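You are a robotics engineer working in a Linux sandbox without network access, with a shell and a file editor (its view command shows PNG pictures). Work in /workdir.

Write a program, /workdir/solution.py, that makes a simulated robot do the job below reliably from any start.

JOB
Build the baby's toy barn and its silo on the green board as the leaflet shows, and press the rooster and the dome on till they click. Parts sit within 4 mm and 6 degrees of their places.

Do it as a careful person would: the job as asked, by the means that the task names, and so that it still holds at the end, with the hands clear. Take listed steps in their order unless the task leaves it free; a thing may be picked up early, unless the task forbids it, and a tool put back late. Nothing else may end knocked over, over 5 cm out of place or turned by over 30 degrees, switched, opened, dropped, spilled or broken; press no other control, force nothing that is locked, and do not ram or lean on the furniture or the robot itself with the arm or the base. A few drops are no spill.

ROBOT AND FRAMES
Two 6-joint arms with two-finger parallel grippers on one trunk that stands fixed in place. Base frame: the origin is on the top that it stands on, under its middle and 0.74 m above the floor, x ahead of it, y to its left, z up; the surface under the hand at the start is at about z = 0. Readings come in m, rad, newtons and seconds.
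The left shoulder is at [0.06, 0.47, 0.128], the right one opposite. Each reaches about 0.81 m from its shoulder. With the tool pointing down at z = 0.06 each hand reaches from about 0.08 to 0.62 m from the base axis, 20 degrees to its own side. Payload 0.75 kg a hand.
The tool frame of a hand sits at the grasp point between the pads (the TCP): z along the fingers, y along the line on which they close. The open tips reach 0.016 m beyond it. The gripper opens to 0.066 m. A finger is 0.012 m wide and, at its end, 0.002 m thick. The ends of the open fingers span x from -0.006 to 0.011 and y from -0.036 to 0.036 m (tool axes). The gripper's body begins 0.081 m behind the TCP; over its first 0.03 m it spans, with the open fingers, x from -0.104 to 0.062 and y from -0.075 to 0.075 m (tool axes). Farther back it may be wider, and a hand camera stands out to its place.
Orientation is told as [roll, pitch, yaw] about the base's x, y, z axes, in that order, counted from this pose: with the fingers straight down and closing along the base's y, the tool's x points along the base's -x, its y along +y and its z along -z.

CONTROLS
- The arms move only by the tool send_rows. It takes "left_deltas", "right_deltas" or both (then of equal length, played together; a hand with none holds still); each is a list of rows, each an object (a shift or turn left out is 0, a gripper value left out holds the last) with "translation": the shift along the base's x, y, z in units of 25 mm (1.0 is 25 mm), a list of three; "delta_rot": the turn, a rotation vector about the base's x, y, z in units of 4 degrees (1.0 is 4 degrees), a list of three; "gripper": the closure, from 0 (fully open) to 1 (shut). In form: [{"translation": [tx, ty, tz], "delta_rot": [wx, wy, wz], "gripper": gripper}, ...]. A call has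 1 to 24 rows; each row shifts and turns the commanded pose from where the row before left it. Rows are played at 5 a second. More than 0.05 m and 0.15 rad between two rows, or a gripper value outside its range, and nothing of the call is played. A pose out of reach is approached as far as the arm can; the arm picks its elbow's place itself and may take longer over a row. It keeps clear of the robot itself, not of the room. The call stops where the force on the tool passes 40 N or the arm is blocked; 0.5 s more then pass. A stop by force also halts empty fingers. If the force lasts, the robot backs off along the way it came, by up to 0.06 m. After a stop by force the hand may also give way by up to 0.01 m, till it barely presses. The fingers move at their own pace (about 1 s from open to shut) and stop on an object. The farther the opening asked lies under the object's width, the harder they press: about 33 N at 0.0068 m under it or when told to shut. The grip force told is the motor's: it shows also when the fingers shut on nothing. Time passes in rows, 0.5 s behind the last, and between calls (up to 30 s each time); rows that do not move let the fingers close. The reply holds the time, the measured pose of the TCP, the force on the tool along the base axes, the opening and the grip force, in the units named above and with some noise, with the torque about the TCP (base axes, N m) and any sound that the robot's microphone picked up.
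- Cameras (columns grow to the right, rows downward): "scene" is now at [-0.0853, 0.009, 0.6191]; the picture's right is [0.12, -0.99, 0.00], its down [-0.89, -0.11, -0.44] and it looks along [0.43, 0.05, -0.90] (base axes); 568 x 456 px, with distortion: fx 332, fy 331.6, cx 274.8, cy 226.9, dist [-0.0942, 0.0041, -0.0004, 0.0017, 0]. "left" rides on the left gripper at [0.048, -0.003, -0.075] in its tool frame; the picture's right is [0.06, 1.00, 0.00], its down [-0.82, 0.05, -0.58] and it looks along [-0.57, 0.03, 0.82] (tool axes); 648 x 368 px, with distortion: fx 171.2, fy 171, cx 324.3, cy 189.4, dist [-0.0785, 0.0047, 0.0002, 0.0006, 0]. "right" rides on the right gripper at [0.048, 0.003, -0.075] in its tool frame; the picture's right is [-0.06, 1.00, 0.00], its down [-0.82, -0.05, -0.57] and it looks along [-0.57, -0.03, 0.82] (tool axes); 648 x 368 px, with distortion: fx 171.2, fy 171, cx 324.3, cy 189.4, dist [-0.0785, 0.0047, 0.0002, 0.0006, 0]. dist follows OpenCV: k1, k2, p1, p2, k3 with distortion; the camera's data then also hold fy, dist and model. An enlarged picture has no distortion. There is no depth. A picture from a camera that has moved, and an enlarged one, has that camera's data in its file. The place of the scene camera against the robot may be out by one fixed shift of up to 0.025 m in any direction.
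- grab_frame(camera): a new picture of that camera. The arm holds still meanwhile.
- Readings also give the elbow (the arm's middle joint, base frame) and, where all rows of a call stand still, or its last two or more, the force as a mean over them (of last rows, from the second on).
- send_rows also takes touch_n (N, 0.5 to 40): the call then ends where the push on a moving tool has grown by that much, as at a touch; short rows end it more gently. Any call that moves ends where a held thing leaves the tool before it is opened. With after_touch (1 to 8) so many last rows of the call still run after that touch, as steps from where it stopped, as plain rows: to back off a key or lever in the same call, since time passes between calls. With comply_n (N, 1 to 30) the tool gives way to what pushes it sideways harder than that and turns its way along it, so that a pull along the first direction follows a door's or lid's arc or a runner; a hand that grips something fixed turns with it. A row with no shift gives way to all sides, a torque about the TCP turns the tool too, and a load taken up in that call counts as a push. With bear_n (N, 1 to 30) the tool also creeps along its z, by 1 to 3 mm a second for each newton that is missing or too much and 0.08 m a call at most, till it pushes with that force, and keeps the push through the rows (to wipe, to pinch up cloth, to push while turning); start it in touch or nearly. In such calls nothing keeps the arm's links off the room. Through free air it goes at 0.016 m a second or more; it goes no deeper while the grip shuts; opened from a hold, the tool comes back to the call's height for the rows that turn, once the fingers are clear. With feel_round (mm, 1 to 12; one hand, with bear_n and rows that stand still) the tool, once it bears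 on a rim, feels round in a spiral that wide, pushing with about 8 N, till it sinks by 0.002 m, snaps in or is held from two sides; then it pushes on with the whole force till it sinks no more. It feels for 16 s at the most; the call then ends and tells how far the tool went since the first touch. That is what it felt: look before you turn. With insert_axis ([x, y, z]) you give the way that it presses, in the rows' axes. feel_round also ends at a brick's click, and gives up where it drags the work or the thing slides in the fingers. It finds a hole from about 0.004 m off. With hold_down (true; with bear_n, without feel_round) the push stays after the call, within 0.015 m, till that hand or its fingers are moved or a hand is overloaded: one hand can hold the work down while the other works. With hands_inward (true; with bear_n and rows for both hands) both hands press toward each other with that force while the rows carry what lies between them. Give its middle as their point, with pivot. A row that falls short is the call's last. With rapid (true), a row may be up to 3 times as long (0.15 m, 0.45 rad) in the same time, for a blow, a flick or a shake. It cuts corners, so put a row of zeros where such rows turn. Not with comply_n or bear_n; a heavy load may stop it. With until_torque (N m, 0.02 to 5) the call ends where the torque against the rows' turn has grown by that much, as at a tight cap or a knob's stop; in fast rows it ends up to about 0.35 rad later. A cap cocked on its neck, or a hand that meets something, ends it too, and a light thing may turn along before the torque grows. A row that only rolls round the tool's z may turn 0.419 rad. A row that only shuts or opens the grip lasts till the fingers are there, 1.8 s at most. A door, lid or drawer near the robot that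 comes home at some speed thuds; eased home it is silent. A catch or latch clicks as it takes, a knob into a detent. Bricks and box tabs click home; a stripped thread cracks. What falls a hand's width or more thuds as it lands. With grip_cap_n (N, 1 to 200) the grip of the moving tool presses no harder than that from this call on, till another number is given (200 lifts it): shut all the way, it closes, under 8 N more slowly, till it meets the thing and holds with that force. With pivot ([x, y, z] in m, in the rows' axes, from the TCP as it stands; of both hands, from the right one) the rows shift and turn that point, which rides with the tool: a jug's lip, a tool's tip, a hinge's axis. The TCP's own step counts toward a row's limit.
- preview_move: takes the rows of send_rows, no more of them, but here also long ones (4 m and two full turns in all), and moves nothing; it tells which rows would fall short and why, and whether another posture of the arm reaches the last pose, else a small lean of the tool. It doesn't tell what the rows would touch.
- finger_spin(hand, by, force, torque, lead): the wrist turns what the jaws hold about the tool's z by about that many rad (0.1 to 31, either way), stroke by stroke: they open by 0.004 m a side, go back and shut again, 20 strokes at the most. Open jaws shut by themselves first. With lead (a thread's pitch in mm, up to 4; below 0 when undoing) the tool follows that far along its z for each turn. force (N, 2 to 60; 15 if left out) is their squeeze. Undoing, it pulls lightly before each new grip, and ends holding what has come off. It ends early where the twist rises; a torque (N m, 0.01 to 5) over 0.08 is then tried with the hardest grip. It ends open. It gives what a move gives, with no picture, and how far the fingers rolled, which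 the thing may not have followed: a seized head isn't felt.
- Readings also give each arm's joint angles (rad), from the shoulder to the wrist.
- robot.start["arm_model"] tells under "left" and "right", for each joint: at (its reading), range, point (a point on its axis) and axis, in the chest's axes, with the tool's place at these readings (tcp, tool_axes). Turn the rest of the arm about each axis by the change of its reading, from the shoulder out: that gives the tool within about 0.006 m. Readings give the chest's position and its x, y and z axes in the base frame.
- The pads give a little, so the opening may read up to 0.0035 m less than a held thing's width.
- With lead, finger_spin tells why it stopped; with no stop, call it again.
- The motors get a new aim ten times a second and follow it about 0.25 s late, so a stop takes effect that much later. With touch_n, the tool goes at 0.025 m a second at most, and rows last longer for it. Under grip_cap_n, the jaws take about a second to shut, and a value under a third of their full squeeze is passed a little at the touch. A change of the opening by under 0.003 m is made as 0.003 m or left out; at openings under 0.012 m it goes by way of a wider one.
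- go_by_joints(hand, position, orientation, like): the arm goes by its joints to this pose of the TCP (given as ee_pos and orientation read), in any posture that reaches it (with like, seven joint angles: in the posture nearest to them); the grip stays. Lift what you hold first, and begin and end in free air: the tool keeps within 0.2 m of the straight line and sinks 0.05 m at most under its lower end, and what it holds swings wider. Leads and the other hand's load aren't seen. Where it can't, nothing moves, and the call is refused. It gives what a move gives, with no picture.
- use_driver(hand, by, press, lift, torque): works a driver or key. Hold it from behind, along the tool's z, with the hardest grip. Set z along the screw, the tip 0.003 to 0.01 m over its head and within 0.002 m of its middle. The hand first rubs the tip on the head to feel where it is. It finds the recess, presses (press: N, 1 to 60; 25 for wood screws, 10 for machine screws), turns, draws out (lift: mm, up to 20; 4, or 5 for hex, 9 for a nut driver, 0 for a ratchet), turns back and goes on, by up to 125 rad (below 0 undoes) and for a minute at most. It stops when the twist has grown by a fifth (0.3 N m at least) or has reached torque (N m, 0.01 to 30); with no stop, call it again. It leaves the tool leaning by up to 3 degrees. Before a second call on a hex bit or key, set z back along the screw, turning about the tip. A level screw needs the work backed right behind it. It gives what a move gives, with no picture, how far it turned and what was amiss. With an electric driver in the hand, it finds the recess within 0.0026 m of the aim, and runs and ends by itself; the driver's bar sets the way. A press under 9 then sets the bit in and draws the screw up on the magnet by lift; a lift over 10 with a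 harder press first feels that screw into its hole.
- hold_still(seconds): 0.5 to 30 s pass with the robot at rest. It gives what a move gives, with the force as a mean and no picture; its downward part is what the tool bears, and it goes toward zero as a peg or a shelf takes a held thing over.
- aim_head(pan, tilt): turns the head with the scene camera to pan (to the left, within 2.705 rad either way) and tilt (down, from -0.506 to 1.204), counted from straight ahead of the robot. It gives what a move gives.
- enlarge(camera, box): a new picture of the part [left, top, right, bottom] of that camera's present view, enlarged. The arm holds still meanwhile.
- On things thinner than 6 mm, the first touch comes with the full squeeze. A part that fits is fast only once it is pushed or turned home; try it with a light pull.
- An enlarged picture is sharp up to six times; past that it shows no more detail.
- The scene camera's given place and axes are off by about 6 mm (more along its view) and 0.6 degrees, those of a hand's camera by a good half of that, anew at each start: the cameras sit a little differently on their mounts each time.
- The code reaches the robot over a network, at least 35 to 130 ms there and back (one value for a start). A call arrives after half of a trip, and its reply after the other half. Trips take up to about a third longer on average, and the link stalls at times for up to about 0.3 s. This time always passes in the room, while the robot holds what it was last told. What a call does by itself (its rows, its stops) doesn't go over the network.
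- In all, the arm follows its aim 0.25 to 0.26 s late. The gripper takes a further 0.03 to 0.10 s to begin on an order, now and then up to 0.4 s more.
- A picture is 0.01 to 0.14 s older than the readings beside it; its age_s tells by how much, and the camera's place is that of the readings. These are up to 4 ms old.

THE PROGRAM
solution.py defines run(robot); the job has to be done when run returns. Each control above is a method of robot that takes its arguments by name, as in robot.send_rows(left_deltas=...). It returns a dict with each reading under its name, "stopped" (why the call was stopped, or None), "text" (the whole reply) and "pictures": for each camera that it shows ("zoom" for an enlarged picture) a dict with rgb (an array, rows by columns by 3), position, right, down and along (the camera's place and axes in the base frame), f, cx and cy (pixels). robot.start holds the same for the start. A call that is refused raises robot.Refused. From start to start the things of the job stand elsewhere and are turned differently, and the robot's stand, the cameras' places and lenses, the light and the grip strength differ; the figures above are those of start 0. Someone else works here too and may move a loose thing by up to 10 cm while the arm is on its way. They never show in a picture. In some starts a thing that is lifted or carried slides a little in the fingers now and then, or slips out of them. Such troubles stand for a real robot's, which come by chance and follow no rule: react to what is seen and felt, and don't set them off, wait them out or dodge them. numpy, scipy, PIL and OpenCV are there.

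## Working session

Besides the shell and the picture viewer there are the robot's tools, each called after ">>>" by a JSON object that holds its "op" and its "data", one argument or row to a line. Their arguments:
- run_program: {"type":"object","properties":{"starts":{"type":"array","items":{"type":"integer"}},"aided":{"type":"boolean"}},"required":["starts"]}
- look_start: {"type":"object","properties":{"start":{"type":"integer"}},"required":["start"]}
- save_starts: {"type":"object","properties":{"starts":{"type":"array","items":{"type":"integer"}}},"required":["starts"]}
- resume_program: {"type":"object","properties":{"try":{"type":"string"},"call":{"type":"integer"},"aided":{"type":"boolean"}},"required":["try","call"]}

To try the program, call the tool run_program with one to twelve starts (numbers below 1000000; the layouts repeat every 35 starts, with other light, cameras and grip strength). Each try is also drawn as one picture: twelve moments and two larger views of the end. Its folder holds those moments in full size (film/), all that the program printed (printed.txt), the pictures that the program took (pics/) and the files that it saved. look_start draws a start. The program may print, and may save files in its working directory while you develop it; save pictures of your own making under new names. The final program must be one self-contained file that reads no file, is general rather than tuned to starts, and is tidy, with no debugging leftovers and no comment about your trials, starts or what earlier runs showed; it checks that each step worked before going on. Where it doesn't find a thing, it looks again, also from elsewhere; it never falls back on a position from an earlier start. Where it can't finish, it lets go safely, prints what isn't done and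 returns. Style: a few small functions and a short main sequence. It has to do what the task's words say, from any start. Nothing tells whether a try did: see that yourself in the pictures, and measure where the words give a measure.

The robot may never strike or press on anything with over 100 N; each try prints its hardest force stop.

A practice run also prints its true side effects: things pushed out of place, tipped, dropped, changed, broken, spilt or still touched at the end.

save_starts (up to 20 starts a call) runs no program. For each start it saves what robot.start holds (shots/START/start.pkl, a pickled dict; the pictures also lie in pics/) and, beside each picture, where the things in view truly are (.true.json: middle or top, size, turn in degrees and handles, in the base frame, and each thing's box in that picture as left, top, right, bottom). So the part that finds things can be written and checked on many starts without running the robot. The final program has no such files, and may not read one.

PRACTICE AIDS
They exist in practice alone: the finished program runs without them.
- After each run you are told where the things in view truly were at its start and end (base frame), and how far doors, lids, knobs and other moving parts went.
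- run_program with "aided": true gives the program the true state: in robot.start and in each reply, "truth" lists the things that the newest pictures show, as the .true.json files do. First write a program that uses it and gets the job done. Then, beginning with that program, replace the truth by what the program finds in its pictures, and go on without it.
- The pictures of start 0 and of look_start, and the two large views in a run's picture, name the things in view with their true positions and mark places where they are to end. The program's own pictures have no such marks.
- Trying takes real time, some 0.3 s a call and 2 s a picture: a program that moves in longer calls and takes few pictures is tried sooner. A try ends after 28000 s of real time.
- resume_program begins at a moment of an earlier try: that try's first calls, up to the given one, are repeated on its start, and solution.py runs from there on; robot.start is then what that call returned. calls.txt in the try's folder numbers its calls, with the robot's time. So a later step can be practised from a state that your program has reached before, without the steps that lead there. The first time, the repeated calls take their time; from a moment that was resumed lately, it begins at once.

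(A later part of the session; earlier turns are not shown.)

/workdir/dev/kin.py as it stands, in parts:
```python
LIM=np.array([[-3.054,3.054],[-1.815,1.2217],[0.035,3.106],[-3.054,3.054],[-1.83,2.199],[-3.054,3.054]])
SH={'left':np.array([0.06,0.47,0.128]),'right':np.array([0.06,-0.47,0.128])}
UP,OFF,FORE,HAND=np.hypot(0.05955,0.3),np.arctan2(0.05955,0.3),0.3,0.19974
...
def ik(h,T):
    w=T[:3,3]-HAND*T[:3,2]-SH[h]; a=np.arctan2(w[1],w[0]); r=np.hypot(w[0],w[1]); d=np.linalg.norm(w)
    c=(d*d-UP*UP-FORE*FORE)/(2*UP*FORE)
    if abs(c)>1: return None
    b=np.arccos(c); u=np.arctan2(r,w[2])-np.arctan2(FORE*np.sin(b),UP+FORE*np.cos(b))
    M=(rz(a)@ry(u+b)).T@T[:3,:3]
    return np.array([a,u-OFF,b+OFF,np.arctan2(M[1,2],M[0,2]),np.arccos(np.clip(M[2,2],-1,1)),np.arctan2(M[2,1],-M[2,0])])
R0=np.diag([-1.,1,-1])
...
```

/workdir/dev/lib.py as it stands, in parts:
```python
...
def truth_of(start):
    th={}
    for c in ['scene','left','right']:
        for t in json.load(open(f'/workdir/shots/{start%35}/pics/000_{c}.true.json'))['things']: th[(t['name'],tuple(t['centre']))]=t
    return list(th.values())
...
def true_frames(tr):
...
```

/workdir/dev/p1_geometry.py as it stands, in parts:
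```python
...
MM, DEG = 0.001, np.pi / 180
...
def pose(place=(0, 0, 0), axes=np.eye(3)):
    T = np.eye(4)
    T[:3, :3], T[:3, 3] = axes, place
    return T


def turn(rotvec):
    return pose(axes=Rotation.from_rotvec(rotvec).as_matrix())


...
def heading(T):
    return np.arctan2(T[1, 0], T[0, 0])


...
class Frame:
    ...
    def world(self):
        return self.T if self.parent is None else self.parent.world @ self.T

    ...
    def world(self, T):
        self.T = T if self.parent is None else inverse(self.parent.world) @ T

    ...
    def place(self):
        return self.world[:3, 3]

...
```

```bash
cd /workdir; cat dev/p3_vision.py dev/kin.py dev/lib.py dev/mont.py
```

```text
# ---------------------------------------------------------------- pictures

def ramp(value, none, full):
    return np.clip((value - none) / (full - none), 0, 1)


class View:
    """An undistorted picture: what colours it shows where, and the frame of its camera."""

    def __init__(self, picture, camera):
        self.camera, self.rgb = camera, picture["rgb"]
        self.f, self.centre = picture["f"], np.array([picture["cx"], picture["cy"]]) - 0.5
        self.size = np.array(self.rgb.shape[1::-1])
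        logs = np.log(cv2.GaussianBlur(self.rgb.astype(np.float32), (0, 0), 0.8) + 6)
        light, red, blue = logs.mean(2), logs[..., 0] - logs[..., 1], logs[..., 2] - logs[..., 1]
        self.tones = np.dstack([light, red, blue])
        plain = ramp(blue, -0.36, -0.24) * ramp(blue, 0.2, 0.1) * ramp(red, 0.26, 0.17) * ramp(red, -0.22, -0.12)
        self.colours = np.dstack([
            ramp(red, -0.02, -0.16) * ramp(blue, -0.1, -0.22),
            ramp(red, 0.5, 0.75),
            plain * ramp(light, 3.9, 4.3),
            plain * ramp(light, 3.5, 3.85) * ramp(light, 5.0, 4.8) * ramp(blue, -0.24, -0.12),
            ramp(blue, 0.08, 0.2) * ramp(red, -0.06, -0.18),
            ramp(blue, -0.8, -1.0) * ramp(red, 0.6, 0.45) * ramp(red, 0.0, 0.1),
            ramp(blue, -0.3, -0.5) * ramp(red, 0.6, 0.45) * ramp(red, 0.0, 0.12),
            ramp(light, 4.25, 3.95) * ramp(red, 0.6, 0.45)]).astype(np.float32)

    def project(self, points):
        local = carry(inverse(self.camera.world), points)
        depth = np.maximum(local[..., 2:], 1e-3)
        return local[..., :2] / depth * self.f + self.centre, depth[..., 0]

    def covers(self, pixels, margin=4):
        return np.all((pixels > margin) & (pixels < self.size - 1 - margin), axis=-1)

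    def point_at(self, pixel, height):
        """Where the ray through a pixel meets a level plane."""
        T = self.camera.world
        ray = T[:3, :3] @ np.r_[(np.array(pixel) - self.centre) / self.f, 1]
        return T[:3, 3] + ray * (height - T[2, 3]) / ray[2]


def hidden(eye, points, frame, margin):
    """Which points lie behind or in the blocks of a frame, when those are grown by a margin."""
    back = inverse(frame.world)
    eye, points = carry(back, eye), carry(back, points)
    result = np.zeros(len(points), bool)
    for planes in frame.shape.blocks:
        start = planes[:, :3] @ eye + planes[:, 3] - margin
        end = points @ planes[:, :3].T + planes[:, 3] - margin
        crossing = start / np.where(abs(start - end) < 1e-12, 1e-12, start - end)
        enter = np.where((start > 0) & (end <= 0), crossing, 0).max(1)
        leave = np.where((start <= 0) & (end > 0), crossing, 1).min(1)
        result |= (enter < leave) & ~((start > 0) & (end > 0)).any(1)
    return result


class Trace:
    """The edge points of one thing that a view should show."""

    def __init__(self, view, thing, others):
        self.view, self.thing = view, thing
        T, eye, edges = thing.world, view.camera.place, thing.shape.edges
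        rays = unit(edges[:, :3] - carry(inverse(T), eye))
        facing = -np.c_[(edges[:, 3:6] * rays).sum(1), (edges[:, 6:9] * rays).sum(1)]
        outline = (facing > 0).sum(1) == 1
        keep = outline | ((facing.min(1) > 0.12) & (edges[:, 12] > 0))
        edges, facing, outline = edges[keep], facing[keep], outline[keep]
        first, second = edges[:, 3:6], edges[:, 6:9]
        across = unit(second * abs(facing[:, :1]) + np.where(outline, 1, -1)[:, None] * first * abs(facing[:, 1:]))
        bulge = np.where(outline[:, None], across, unit(first + second))
        inset = (first + second) / (1.001 + (first * second).sum(1, keepdims=True))
        points = carry(T, edges[:, :3] + edges[:, 11:12] * (bulge - inset))
        pixels, depth = view.project(points)
        keep = view.covers(pixels) & (depth > 0.02)
        for other in [thing] + [o for o in others if o is not thing]:
            if keep.any():
                keep[keep] = ~hidden(eye, points[keep], other, (-0.7 if other is thing else 0.5) * MM)
        self.points, self.pixels, self.depth, self.outline = points[keep], pixels[keep], depth[keep], outline[keep]
        self.normals = unit(across[keep] @ T[:3, :3].T @ view.camera.world[:3, :2])
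        self.inner, self.outer = edges[keep, 9:11].astype(int).T
        upward = (first - second)[keep] @ T[2, :3]
        self.shading = np.where(~self.outline & (abs(upward) > 0.6), np.sign(upward), 0)

    def motion(self, frame):
        """How each point's pixel moves with a step of the frame."""
        sign = int(self.thing.rides_on(frame)) - int(self.view.camera.rides_on(frame))
        axes = self.view.camera.world[:3, :3].T
        slopes = ((self.pixels - self.view.centre) / self.view.f)[:, :, None]
        shift = (axes[:2] - slopes * axes[2]) * (sign * self.view.f / self.depth)[:, None, None]
        return np.concatenate([shift, np.cross((self.points - frame.place)[:, None], shift)], axis=2)

    def agreement(self, pixels, reach, chosen=slice(None)):
        """From 0 to 1: how much the picture at these pixels looks like each point's edge."""
        view, step = self.view, self.normals[chosen] * reach
        (u, v), (s, t) = (np.moveaxis(np.clip(np.rint(p), 0, view.size - 1).astype(int), -1, 0)
                          for p in (pixels - step, pixels + step))
        change = view.tones[v, u] - view.tones[t, s]
        contrast = np.linalg.norm(change, axis=-1)
        inside, outside = view.colours[v, u, self.inner[chosen]], view.colours[t, s, self.outer[chosen]]
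        likeness = inside * np.where(self.outline[chosen], 1 - 0.4 * outside, outside)
        return likeness * contrast / (contrast + 0.12) * (change[..., 0] * self.shading[chosen] >= 0)

    def offsets(self, reach):
        """How far along its normal each point's edge is found (pixels), and how clear it is."""
        steps = np.arange(-reach - 1, reach + 1.01, 0.5)
        line = self.pixels[:, None] + steps[:, None] * self.normals[:, None]
        along = self.normals[:, None, ::-1] * [-1, 1]
        tones = sum(cv2.remap(self.view.tones, (line + k * along).astype(np.float32), None, cv2.INTER_LINEAR,
                              borderMode=cv2.BORDER_REPLICATE) for k in (-1.5, 0, 1.5)) / 3
        slope = np.linalg.norm(np.gradient(np.exp(tones[..., :1] - 4.6) * (1 + tones * [0, 1, 1]), axis=1), axis=-1)
        peak = np.pad((slope[:, 1:-1] > slope[:, :-2]) & (slope[:, 1:-1] >= slope[:, 2:]), ((0, 0), (1, 1)))
        clear = self.agreement(line.swapaxes(0, 1), 2.0).T * peak * (slope > 0.008)
        best = np.clip((clear * np.exp(-0.5 * (steps / reach) ** 2)).argmax(1), 1, len(steps) - 2)
        rows = np.arange(len(best))
        before, here, after = (slope[rows, best + k] for k in (-1, 0, 1))
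        fine = np.clip(0.5 * (before - after) / np.minimum(before - 2 * here + after, -1e-9), -1, 1)
        return steps[best] + 0.5 * fine, clear[rows, best] * (clear[rows, best] > 0.15)


def traces_of(views, things, others):
    traces = [Trace(view, thing, others) for view in views for thing in things]
    return [trace for trace in traces if len(trace.points) >= 4]


def search(views, things, others, frame, prior, rounds=7, tries=300):
    """Moves a frame, within its uncertainty, to where the things' edges agree best with the pictures."""
    traces = [t for t in traces_of(views, things, others) if t.motion(frame).any()]
    if not traces:
        return 0.0
    share = min(1.0, 400 / sum(len(t.points) for t in traces))
    picks = [RANDOM.permutation(len(t.points))[:int(len(t.points) * share) + 1] for t in traces]
    motions = [t.motion(frame)[pick] for t, pick in zip(traces, picks)]
    mean, covariance, weight = np.zeros(6), prior * 1.5, np.linalg.inv(prior)
    for _ in range(rounds):
        steps = np.vstack([mean, RANDOM.multivariate_normal(mean, covariance, tries, method="eigh")])
        scores = []
        for trace, pick, motion in zip(traces, picks, motions):
            shifts = (motion @ steps.T).transpose(2, 0, 1)
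            reach = np.clip(0.5 * (shifts * trace.normals[pick]).sum(2).std(0), 1.5, 12)[:, None]
            scores.append(trace.agreement(trace.pixels[pick] + shifts, reach, pick))
        score = np.hstack(scores).mean(1) - 0.002 * ((steps @ weight) * steps).sum(1)
        best = steps[np.argsort(-score)[:tries // 12]]
        mean, covariance = best.mean(0), 0.75 * np.cov(best.T) + 0.25 * covariance
    frame.world = moved(frame.world, mean)
    return score.max()


def refine(views, things, others, priors, anchors=None, reaches=(5, 3, 2, 2)):
    """Fits the frames in priors (frame: covariance) to the edges nearby; gives their covariances."""
    frames = list(priors)
    anchors = anchors or {frame: frame.T for frame in frames}
    information = np.zeros((6 * len(frames),) * 2)
    for reach in reaches:
        rows, misses, weights = [np.zeros((0, len(information)))], [[]], [[]]
        for trace in traces_of(views, things, others):
            offsets, clear = trace.offsets(reach)
            rows.append(np.hstack([np.einsum("ni,nij->nj", trace.normals, trace.motion(f)) for f in frames]))
            misses.append(offsets)
            weights.append(clear / (1 + (trace.view.f * 0.3 * MM / trace.depth) ** 2))
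        rows, misses, weights = np.vstack(rows), np.concatenate(misses), np.concatenate(weights)
        belief, pull = np.zeros_like(information), np.zeros(len(information))
        for i, frame in enumerate(frames):
            own = slice(6 * i, 6 * i + 6)
            anchor = anchors[frame] if frame.parent is None else frame.parent.world @ anchors[frame]
            belief[own, own] = np.linalg.inv(priors[frame])
            pull[own] = belief[own, own] @ gap(anchor, frame.world)
        step = np.zeros(len(information))
        for scale in (1.0, 0.6, 0.4, 0.4):
            trust = weights / (1 + ((misses - rows @ step) / (scale * reach)) ** 2) ** 2
            information = rows.T @ (rows * trust[:, None]) + belief
            step = np.linalg.solve(information, rows.T @ (trust * misses) + pull)
        for i, frame in enumerate(frames):
            frame.world = moved(frame.world, step[6 * i:6 * i + 6])
    covariance = np.linalg.inv(information)
    return {frame: covariance[6 * i:6 * i + 6, 6 * i:6 * i + 6] for i, frame in enumerate(frames)}


def support(views, thing, others):
    """The share of a thing's visible edge points that the pictures bear out, and their number."""
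    found = [np.zeros(0, bool)]
    for trace in traces_of(views, [thing], others):
        offsets, clear = trace.offsets(3)
        found.append((clear > 0) & (abs(offsets) < 1 + trace.view.f * 0.4 * MM / trace.depth))
    found = np.concatenate(found)
    return found.sum() / max(len(found), 1), len(found)
LIM=np.array([[-3.054,3.054],[-1.815,1.2217],[0.035,3.106],[-3.054,3.054],[-1.83,2.199],[-3.054,3.054]])
SH={'left':np.array([0.06,0.47,0.128]),'right':np.array([0.06,-0.47,0.128])}
UP,OFF,FORE,HAND=np.hypot(0.05955,0.3),np.arctan2(0.05955,0.3),0.3,0.19974
def rz(a): c,s=np.cos(a),np.sin(a); return np.array([[c,-s,0],[s,c,0],[0,0,1]])
def ry(a): c,s=np.cos(a),np.sin(a); return np.array([[c,0,s],[0,1,0],[-s,0,c]])
def chain(h,q):
    A=rz(q[0]); U=A@ry(q[1]+OFF); F=A@ry(q[1]+q[2]); F2=F@rz(q[3]); W=F2@ry(q[4]); T=W@rz(q[5])
    s=SH[h]; e=s+UP*U[:,2]; w=e+FORE*F[:,2]; p=w+HAND*W[:,2]
    ax=np.array([Z,A[:,1],A[:,1],F[:,2],F2[:,1],W[:,2]]); pt=np.array([s,s,e,w,w,w])
    return pose(p,T),ax,pt
def fk(h,q): return chain(h,q)[0]
def jac(h,q):
    T,ax,pt=chain(h,q); return np.vstack([np.cross(ax,T[:3,3]-pt).T,ax.T])
def ik(h,T):
    w=T[:3,3]-HAND*T[:3,2]-SH[h]; a=np.arctan2(w[1],w[0]); r=np.hypot(w[0],w[1]); d=np.linalg.norm(w)
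    c=(d*d-UP*UP-FORE*FORE)/(2*UP*FORE)
    if abs(c)>1: return None
    b=np.arccos(c); u=np.arctan2(r,w[2])-np.arctan2(FORE*np.sin(b),UP+FORE*np.cos(b))
    M=(rz(a)@ry(u+b)).T@T[:3,:3]
    return np.array([a,u-OFF,b+OFF,np.arctan2(M[1,2],M[0,2]),np.arccos(np.clip(M[2,2],-1,1)),np.arctan2(M[2,1],-M[2,0])])
R0=np.diag([-1.,1,-1])
def readpose(r,h): return pose(r[h+'_ee_pos'],Rotation.from_euler('xyz',r[h+'_orientation']).as_matrix()@R0)
def readq(r,h):
    q=np.array(r[h+'_joint angles'])[[0,1,3,4,5,6]]; s=-1 if h=='left' else 1
    return q*[s,1,1,s,1,s]
import glob,pickle,json,sys,time
for _f in sorted(glob.glob('/workdir/dev/p[0-9]*.py')): exec(compile(open(_f).read(),_f,'exec'))
np.set_printoptions(precision=2,suppress=True,linewidth=200)
sys.path.insert(0,'/workdir/dev')
from mont import mont
def campose(p):
    A=np.c_[p['right'],p['down'],p['along']]; u,_,vt=np.linalg.svd(A); return pose(p['position'],u@vt)
def undist(p,f=None):
    if 'dist' not in p: return p
    K=np.array([[p['f'],0,p['cx']],[0,p['fy'],p['cy']],[0,0,1]]); K2=K.copy(); K2[1,1]=p['f']
    q=dict(p); q['rgb']=cv2.undistort(p['rgb'],K,np.array(p['dist']),None,K2); del q['dist']; return q
def loadpic(path):
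    p=json.load(open(path+'.json')); p['rgb']=cv2.imread(path+'.png')[...,::-1].copy(); return p
def overlay(view,things,others,scale=1.5):
    im=cv2.resize(view.rgb[...,::-1],None,fx=scale,fy=scale,interpolation=cv2.INTER_CUBIC)
    for t in traces_of([view],things,others):
        off,cl=t.offsets(3)
        for p,o,c in zip(t.pixels,off,cl):
            q=((p+0.5)*scale-0.5)*16
            cv2.circle(im,(int(q[0]),int(q[1])),14,(0,255,0) if c>0 and abs(o)<1.2 else (0,255,255) if c>0 else (255,0,255),-1,cv2.LINE_AA,4)
    return im
def st(d): return np.r_[d[:3]/MM,d[3:]/DEG]
def truth_of(start):
    th={}
    for c in ['scene','left','right']:
        for t in json.load(open(f'/workdir/shots/{start%35}/pics/000_{c}.true.json'))['things']: th[(t['name'],tuple(t['centre']))]=t
    return list(th.values())
NAME={'barn board':'board','corner post':'post','post holder':'holder','slotted stand':'stand','barn roof':'roof','rooster vane':'rooster','silo drum':'drum','silo dome':'dome'}
def true_frames(tr):
    out=[]
    for t in tr:
        n=NAME.get(t['name'],t['name'])
        if n not in SHAPES: continue
        T=pose(t['centre'])@turn(t['yaw']*DEG*Z)@turn(t['tilt']*DEG*X)@pose((0.0015 if n=='rooster' else 0,0,-t['size'][2]/2))
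        if not t['tilt']: T[2,3]=t['foot_top_z'][0]
        out.append(Frame(T,None,SHAPES[n],n))
    return out
import sys,cv2,numpy as np
def mont(files,out,cols=3,w=640):
    L=[]
    for f in files:
        im=cv2.imread(f) if isinstance(f,str) else f
        im=cv2.resize(im,(w,int(im.shape[0]*w/im.shape[1])),interpolation=cv2.INTER_AREA if im.shape[1]>w else cv2.INTER_CUBIC)
        if isinstance(f,str): cv2.putText(im,f.split('/')[-1][:-4],(3,14),0,0.5,(0,255,255),1)
        L.append(im)
    rows=[]
    for i in range(0,len(L),cols):
        R=L[i:i+cols]; h=max(x.shape[0] for x in R)
        R=[np.pad(x,((0,h-x.shape[0]),(0,0),(0,0))) for x in R]+[np.zeros((h,w,3),np.uint8)]*(cols-len(R))
        rows.append(np.hstack(R))
    cv2.imwrite(out,np.vstack(rows))
if __name__=='__main__':
    mont(sys.argv[3:],'/workdir/view/a.jpg',int(sys.argv[1]),int(sys.argv[2]))
```

View /workdir/start0/pics/000_scene.png

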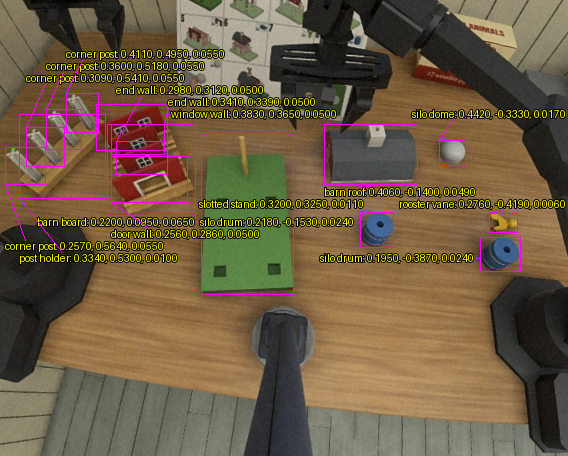

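View /workdir/view/sheet0.jpg

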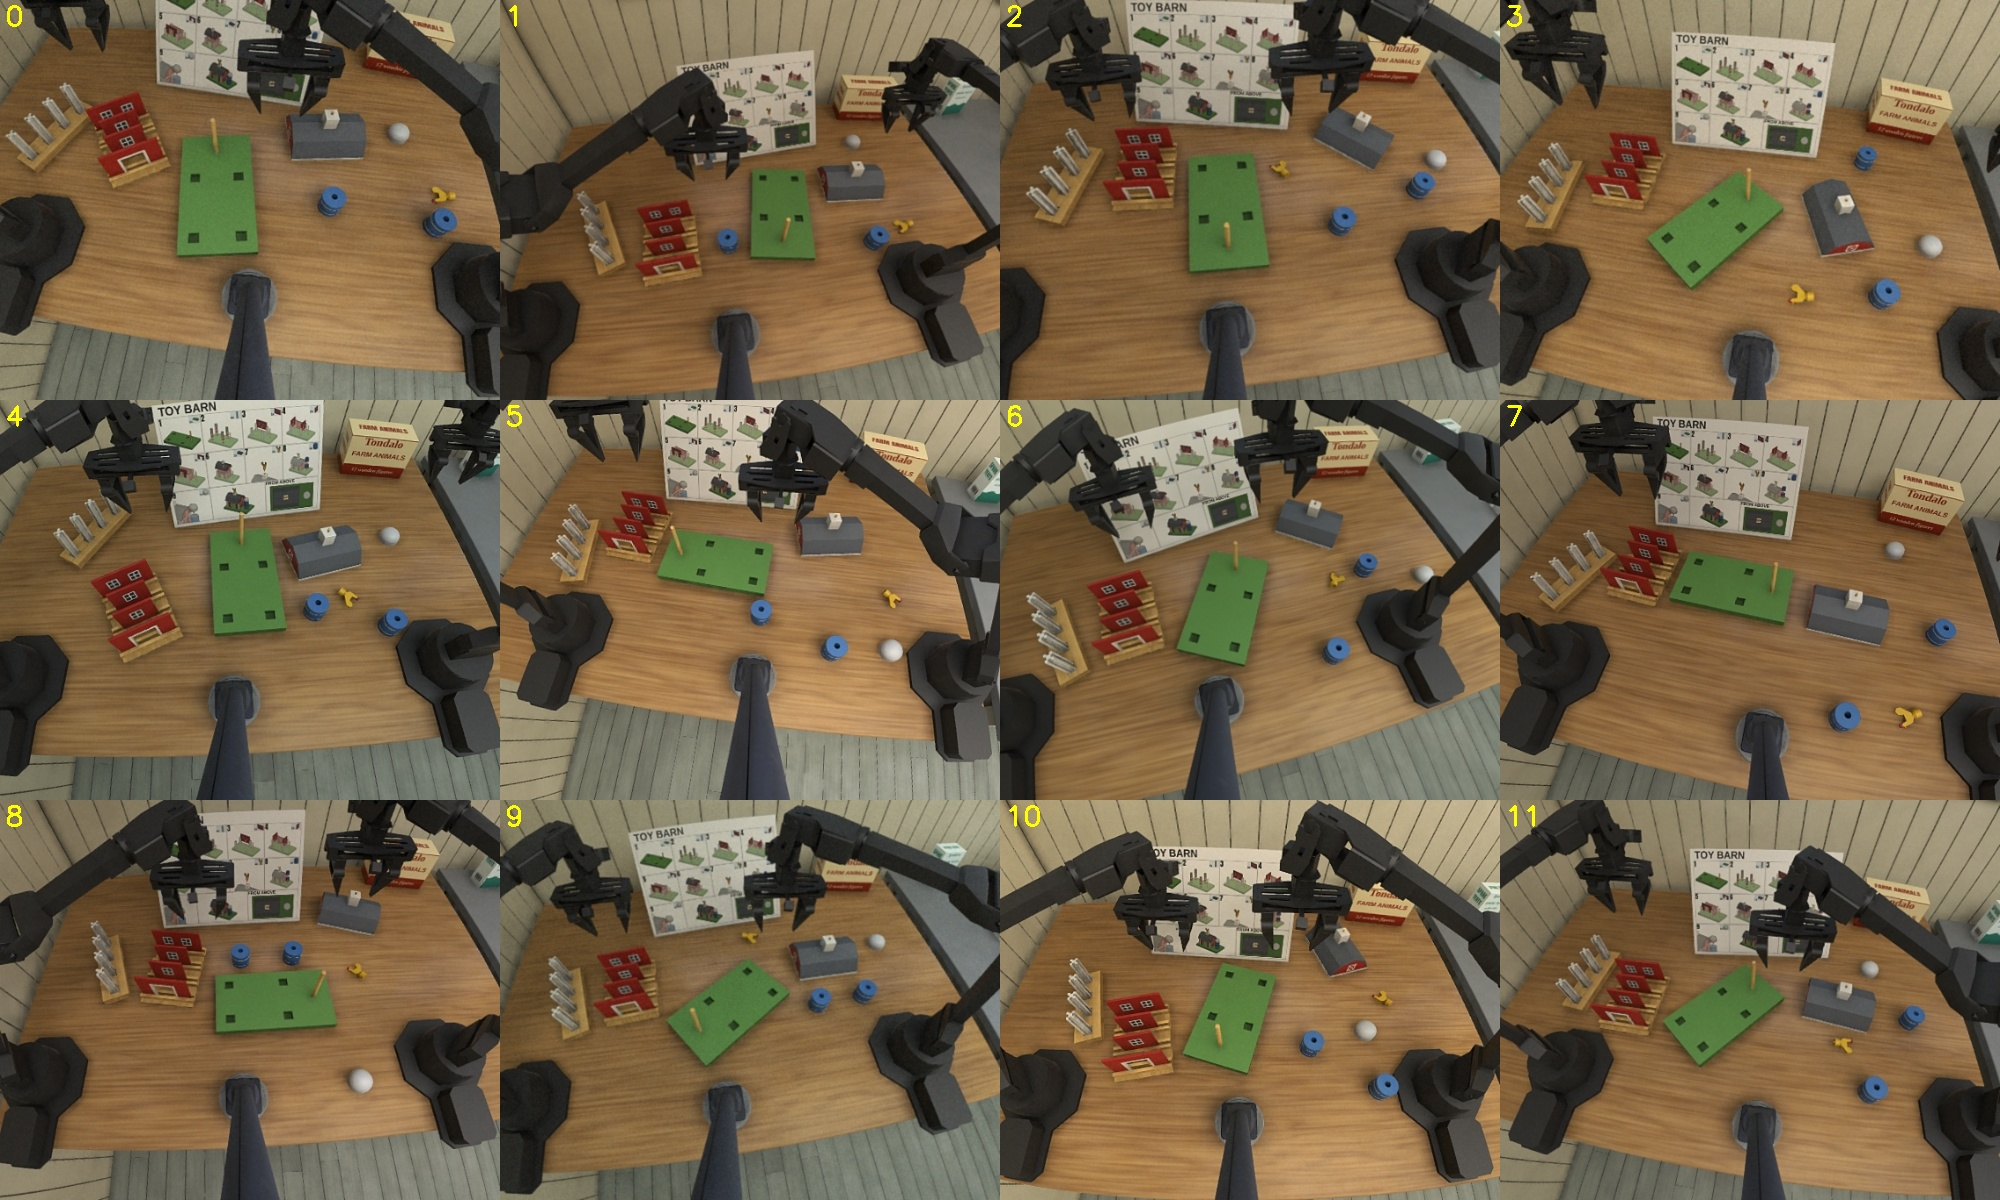

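```bash
cd /workdir; cat shots/0/pics/000_scene.true.json | python3 -m json.tool | head -150; cat dev/x_cal.py; cat dev/t9.py
```

```text
{
    "time_s": 0.0,
    "things": [
        {
            "name": "barn board",
            "centre": [
                0.22,
                0.095,
                0.065
            ],
            "size": [
                0.29,
                0.16,
                0.13
            ],
            "yaw": 10.0,
            "tilt": 0,
            "foot_top_z": [
                0.0,
                0.13
            ],
            "box": [
                201,
                135,
                293,
                294
            ]
        },
        {
            "name": "window wall",
            "centre": [
                0.383,
                0.365,
                0.05
            ],
            "size": [
                0.129,
                0.006,
                0.084
            ],
            "yaw": -58.0,
            "tilt": 0,
            "foot_top_z": [
                0.008,
                0.092
            ],
            "box": [
                96,
                104,
                167,
                150
            ]
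        },
        {
            "name": "end wall",
            "centre": [
                0.341,
                0.339,
                0.05
            ],
            "size": [
                0.085,
                0.006,
                0.084
            ],
            "yaw": -58.0,
            "tilt": 0,
            "foot_top_z": [
                0.008,
                0.092
            ],
            "box": [
                111,
                124,
                164,
                154
            ]
        },
        {
            "name": "end wall",
            "centre": [
                0.298,
                0.312,
                0.05
            ],
            "size": [
                0.085,
                0.006,
                0.084
            ],
            "yaw": -58.0,
            "tilt": 0,
            "foot_top_z": [
                0.008,
                0.092
            ],
            "box": [
                116,
                141,
                167,
                174
            ]
        },
        {
            "name": "door wall",
            "centre": [
                0.256,
                0.286,
                0.05
            ],
            "size": [
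                0.129,
                0.006,
                0.084
            ],
            "yaw": -58.0,
            "tilt": 0,
            "foot_top_z": [
                0.008,
                0.092
            ],
            "box": [
                111,
                156,
                187,
                202
            ]
        },
        {
            "name": "corner post",
            "centre": [
                0.257,
                0.564,
                0.055
            ],
            "size": [
                0.02,
                0.02,
                0.099
            ],
            "yaw": -114.0,
            "tilt": 0,
            "foot_top_z": [
                0.005,
                0.104
            ],
            "box": [
                5,
                147,
                45,
import pickle
def run(robot):
    log=[]; rng=np.random.default_rng(1)
    cmd={h:readpose(robot.start,h) for h in SH}
    def note(kind,h,r,**kw): log.append(dict(kind=kind,h=h,cmd=cmd[h].copy(),r={k:v for k,v in r.items() if k not in('pictures','truth','text')},**kw))
    def play(h,Ts,kind='move',extra=0,grip=None):
        rows=[]
        for T in Ts:
            d=gap(T,cmd[h]); cmd[h]=T
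            rows.append({'translation':(d[:3]/0.025).tolist(),'delta_rot':(d[3:]/DEG/4).tolist()})
        rows+=[{}]*extra
        if grip is not None: rows[0]=dict(rows[0],gripper=grip)
        for i in range(0,len(rows),24):
            r=robot.send_rows(**{h+'_deltas':rows[i:i+24]})
            if r['stopped']: print('STOP',r['stopped'])
        note(kind,h,r); return r
    def goq(h,q,kind='move',extra=0):
        q0=ik(h,cmd[h]); n=1
        while True:
            Ts=[fk(h,q0+(q-q0)*k/n) for k in range(n+1)]
            G=np.array([gap(b,a) for a,b in zip(Ts,Ts[1:])])
            if np.linalg.norm(G[:,:3],axis=1).max()<0.04 and np.linalg.norm(G[:,3:],axis=1).max()<0.14: break
            n+=1
        return play(h,Ts[1:],kind,extra)
    def pic(h,r,box,tag):
        p=robot.enlarge(camera=h,box=box)['pictures']['zoom']
        p=dict(p); p['rgb']=cv2.imencode('.jpg',p['rgb'],[1,97])[1]
        note(tag,h,r,pic=p)
    def sync(h,T):
        e=Rotation.from_matrix(T[:3,:3]@R0).as_euler('xyz')
        r=robot.go_by_joints(hand=h,position=T[:3,3].tolist(),orientation=e.tolist()); cmd[h]=T; note('sync',h,r); print(r['text'][:400])
    for h,s in (('left',1),('right',-1)): sync(h,pose((0.25,0.47*s,0.3),R0))
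    for h,s in (('left',1),('right',-1)):
        n=0
        while n<26:
            p=np.array([rng.uniform(.14,.34),rng.uniform(-.14,.14),rng.uniform(.18,.24)])
            az=np.arctan2(p[1]-.47*s,p[0]-.06)
            T=pose(p)@turn((az+rng.uniform(-1.6,1.6))*Z)@turn(Y*rng.choice([0,0,-20,20,-35,35])*DEG)@pose(axes=R0)
            q=ik(h,T)
            if q is None or np.any(q<LIM[:,0]+.1) or np.any(q>LIM[:,1]-.1) or q[2]<0.45 or q[4]<.4: continue
            w=p-.2*T[:3,2]
            if np.hypot(w[0]+.05,w[1])<.2: continue
            r=goq(h,q,extra=2); pic(h,r,[130,0,520,220],'cal'); n+=1
        q=ik(h,pose((0.25,0.03*s,0.19))@turn(-s*60*DEG*Z)@pose(axes=R0)); r=goq(h,q,extra=2)
        if h=='left':
            for j in range(6):
                pic(h,r,[200,0,450,170],f'sw{j}')
                for k in [1]*4+[-1]*8+[1]*4:
                    q=q.copy(); q[j]+=k*(0.005 if j<3 else 0.01); r=goq(h,q,f'step{j}',extra=1); pic(h,r,[200,0,450,170],f'sw{j}')
        for g in (0,.3,.5,.7,.9,1,0):
            r=play(h,[cmd[h]],extra=5,grip=g); pic(h,r,[230,120,420,228],'finger'); pic(h,r,[0,0,648,368],'fingerfull')
        goq(h,ik(h,pose((0.25,0.47*s,0.3),R0)))
    pickle.dump(log,open('log.pkl','wb'))
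exec(open('/workdir/dev/lib.py').read()); exec(open('/workdir/dev/kin.py').read()); exec(open('/workdir/dev/models.py').read()); exec(open('/workdir/dev/bundle.py').read())
log=pickle.load(open('/workdir/runs/007_start29/log.pkl','rb')); out=pickle.load(open('/workdir/dev/cal29.pkl','rb'))
things=true_frames(truth_of(29)); B=[t for t in things if t.name=='board']
S=pickle.load(open('/workdir/shots/29/start.pkl','rb'))
mount={h:inverse(readpose(S,h))@campose(S['pictures'][h]) for h in SH}
def pic(e): p=dict(e['pic']); p['rgb']=cv2.imdecode(p['rgb'],1); return p
sh={'left':(-3.98,-.38,2.68),'right':(3.25,1.93,2.12)}
O=[o for o in out if o['kind']=='cal']; L=[e for e in log if e['kind']=='cal']
views=[];pri={}
for o,e in zip(O,L):
    h=o['h']; hand=Frame(o['true'].copy()); cam=Frame(pose(np.array(sh[h])*MM)@mount[h],hand); v=View(pic(e),cam); v.kind=h
    v.fs=[Frame(pose((0,s*.033,0)),hand,finger_shape(s)) for s in(1,-1)]; views.append(v); pri[hand]=spread(20,5)
_tr=traces_of
def traces_of(views,things,others): return [t for v in views for t in _tr([v],things,list(others)+v.fs)]
ims=[overlay(views[i],things,things) for i in (26,31,35)]
B[0].shape=board(D)
bundle(views,B,{B[0]:board},D,['sx0','sx1','sy','sw','px','pr','bh'],pri,its=(4,4,3,3,2,2,2),others=things)
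ims+=[overlay(views[i],things,things) for i in (26,31,35)]
for o,v in zip(O,views): o['true']=v.camera.parent.T
pickle.dump(O,open('/workdir/dev/cal29b.pkl','wb'))
mont(ims,'/workdir/view/a.jpg',3,660)
```

```bash
cd /workdir; cat > dev/u1.py <<'E'
exec(open('/workdir/dev/lib.py').read()); exec(open('/workdir/dev/kin.py').read())
def bend(h,T):
    q=ik(h,T)
    if q is None or np.any(q<LIM[:,0]) or np.any(q>LIM[:,1]): return -1
    return q[2]-OFF
def reach(h,T): return np.linalg.norm(T[:3,3]-HAND*T[:3,2]-SH[h])
for s in range(35):
    th=true_frames(truth_of(s)); B=[t for t in th if t.name=='board'][0]
    line=f'{s:2d} B=({B.place[0]:.2f},{B.place[1]:.2f}) yaw {heading(B.world)/DEG:5.0f} '
    for name,P in (('win',pose((-.04,.048,.11))),('door',pose((-.04,-.048,.11))),('e1',pose((-.11,0,.11))@turn(90*DEG*Z)),('e2',pose((.03,0,.11))@turn(90*DEG*Z))):
        r=[]
        for tilts in ([0],[-20,20],[-40,40]):
            r.append(min(reach('left',B.world@P@pose((0,0,.075))@turn(t*DEG*Y)@pose(axes=R0)) for t in tilts))
        line+=f'| {name} '+' '.join(f'{x*1000:3.0f}' for x in r)
    print(line)
E
python3 dev/u1.py
```

```text
 0 B=(0.22,0.10) yaw    10 | win 436 427 414| door 516 508 498| e1 473 410 341| e2 488 428 362
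 1 B=(0.30,-0.16) yaw   171 | win 779 744 710| door 704 665 626| e1 779 725 672| e2 707 648 588
 2 B=(0.26,-0.02) yaw   179 | win 641 613 584| door 565 532 499| e1 635 579 523| e2 577 515 451
 3 B=(0.28,0.12) yaw   -37 | win 443 384 319| door 474 419 361| e1 406 378 348| e2 512 490 467
 4 B=(0.30,-0.04) yaw     2 | win 561 538 513| door 643 623 602| e1 585 520 452| e2 626 566 504
 5 B=(0.30,0.13) yaw    86 | win 494 439 382| door 543 494 443| e1 568 534 499| e2 470 429 385
 6 B=(0.23,-0.07) yaw   -28 | win 563 516 467| door 626 585 543| e1 554 501 447| e2 638 593 548
 7 B=(0.34,0.13) yaw   -93 | win 520 479 437| door 461 415 365| e1 451 401 348| e2 533 491 449
 8 B=(0.24,-0.09) yaw   -89 | win 619 557 494| door 592 527 460| e1 544 522 498| e2 665 646 627
 9 B=(0.24,-0.04) yaw   125 | win 643 580 515| door 622 556 488| e1 694 679 664| e2 570 552 533
10 B=(0.27,0.01) yaw   163 | win 619 575 531| door 558 509 458| e1 634 591 548| e2 545 495 443
11 B=(0.28,0.12) yaw   -40 | win 445 385 319| door 473 417 357| e1 405 380 353| e2 513 493 473
12 B=(0.27,-0.12) yaw   -95 | win 667 609 550| door 628 566 503| e1 590 558 525| e2 705 678 652
13 B=(0.25,0.10) yaw    37 | win 455 437 417| door 535 519 502| e1 514 456 393| e2 483 420 352
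14 B=(0.35,-0.11) yaw    74 | win 701 647 594| door 759 710 661| e1 780 739 700| e2 681 634 587
15 B=(0.25,0.15) yaw   154 | win 502 451 397| door 461 405 343| e1 533 504 475| e2 432 396 358
16 B=(0.25,-0.08) yaw    27 | win 599 584 568| door 685 672 658| e1 659 595 530| e2 633 566 497
17 B=(0.22,0.11) yaw    -9 | win 422 390 356| door 491 464 436| e1 433 375 311| e2 487 437 383
18 B=(0.25,0.00) yaw    99 | win 593 527 459| door 612 548 482| e1 663 650 636| e2 540 524 506
19 B=(0.24,0.16) yaw  -165 | win 486 465 443| door 413 388 361| e1 474 420 363| e2 433 373 307
20 B=(0.22,0.00) yaw   -13 | win 506 473 439| door 580 552 523| e1 517 456 392| e2 575 521 465
21 B=(0.23,0.02) yaw   -78 | win 518 456 390| door 504 440 371| e1 451 438 423| e2 569 559 548
22 B=(0.24,-0.12) yaw  -160 | win 712 709 706| door 623 621 616| e1 672 605 537| e2 669 602 534
23 B=(0.23,0.01) yaw  -104 | win 556 507 457| door 506 452 394| e1 483 440 396| e2 580 545 510
24 B=(0.26,0.08) yaw   -98 | win 505 459 411| door 454 402 347| e1 435 391 345| e2 526 491 455
25 B=(0.25,-0.14) yaw    -3 | win 639 618 597| door 724 706 687| e1 666 600 532| e2 703 641 578
26 B=(0.34,-0.10) yaw  -117 | win 697 662 627| door 624 584 544| e1 626 568 508| e2 699 646 595
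27 B=(0.23,0.12) yaw   -75 | win 450 392 328| door 433 373 305| e1 386 370 352| e2 496 484 471
28 B=(0.30,-0.04) yaw   -89 | win 601 544 486| door 564 503 438| e1 526 494 462| e2 639 613 587
29 B=(0.24,-0.01) yaw   -90 | win 561 502 442| door 530 467 401| e1 488 461 433| e2 602 580 558
30 B=(0.36,0.01) yaw    82 | win 605 551 495| door 660 611 561| e1 683 644 606| e2 584 538 492
31 B=(0.29,-0.00) yaw    24 | win 540 536 529| door 626 622 617| e1 590 525 456| e2 584 518 449
32 B=(0.19,0.17) yaw  -170 | win 461 443 423| door 390 367 343| e1 448 395 337| e2 411 353 286
33 B=(0.28,-0.05) yaw    24 | win 580 572 563| door 667 660 652| e1 634 568 501| e2 621 554 485
34 B=(0.17,-0.08) yaw    83 | win 637 572 504| door 663 601 537| e1 711 692 674| e2 588 566 543
```

```bash
cd /workdir; ls runs/006_start3 runs/006_start3/film runs/007_start29 | head -80
```

```text
runs/006_start3:
calls.txt
film
film.png
log.pkl
pics
printed.txt
solution.py
z_cupola.png
z_dome.png
z_drum.png
z_gable.png
z_grip.png
z_grip2.png
z_hole.png
z_hole2.png
z_peg.png
z_post_obl.png
z_post_obl2.png
z_post_top.png
z_post_top2.png
z_roo1.png
z_roo2.png
z_wall_a.png
z_wall_a2.png
z_wall_b.png

runs/006_start3/film:
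00_0s.png
01_5s.png
02_13s.png
03_18s.png
04_26s.png
05_33s.png
06_38s.png
07_44s.png
08_49s.png
09_52s.png
10_56s.png
11_56s.png

runs/007_start29:
calls.txt
film
film.png
log.pkl
pics
printed.txt
solution.py
```

```bash
cd /workdir; python3 dev/mont.py 2 800 runs/006_start3/z_grip.png runs/006_start3/z_grip2.png runs/007_start29/film/03*.png runs/007_start29/film/09*.png; cat runs/007_start29/printed.txt | head -30
```

```text
t: 1.8
left_ee_pos: [0.2543, 0.4691, 0.2965]
left_orientation: [0.0, 0.011, 0.002]
left_contact_force: [3.4, 0.2, 2.4]
left_ft_torque: [0.04, -0.13, 0.02]
left_width: 0.0661
left_grip_force: 0.1
left_joint angles: [0.005, -0.504, 0.0, 1.815, 0.0, 1.841, 0.005]
left_elbow: [-0.033, 0.4701, 0.4189]
right_ee_pos: [0.3205, -0.1499, 0.2175]
right_orientation: [-0.009, 0.009, 0.002]
right_contact_force:
t: 3.6
left_ee_pos: [0.2538, 0.4694, 0.2961]
left_orientation: [0.0, 0.012, 0.002]
left_contact_force: [4.2, -0.5, 1.7]
left_ft_torque: [0.06, -0.13, 0.05]
left_width: 0.0661
left_grip_force: 0.0
left_joint angles: [0.003, -0.506, 0.0, 1.819, 0.0, 1.843, 0.005]
left_elbow: [-0.033, 0.4701, 0.4189]
right_ee_pos: [0.2544, -0.4687, 0.2973]
right_orientation: [-0.002, 0.011, -0.002]
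right_contact_forc
```

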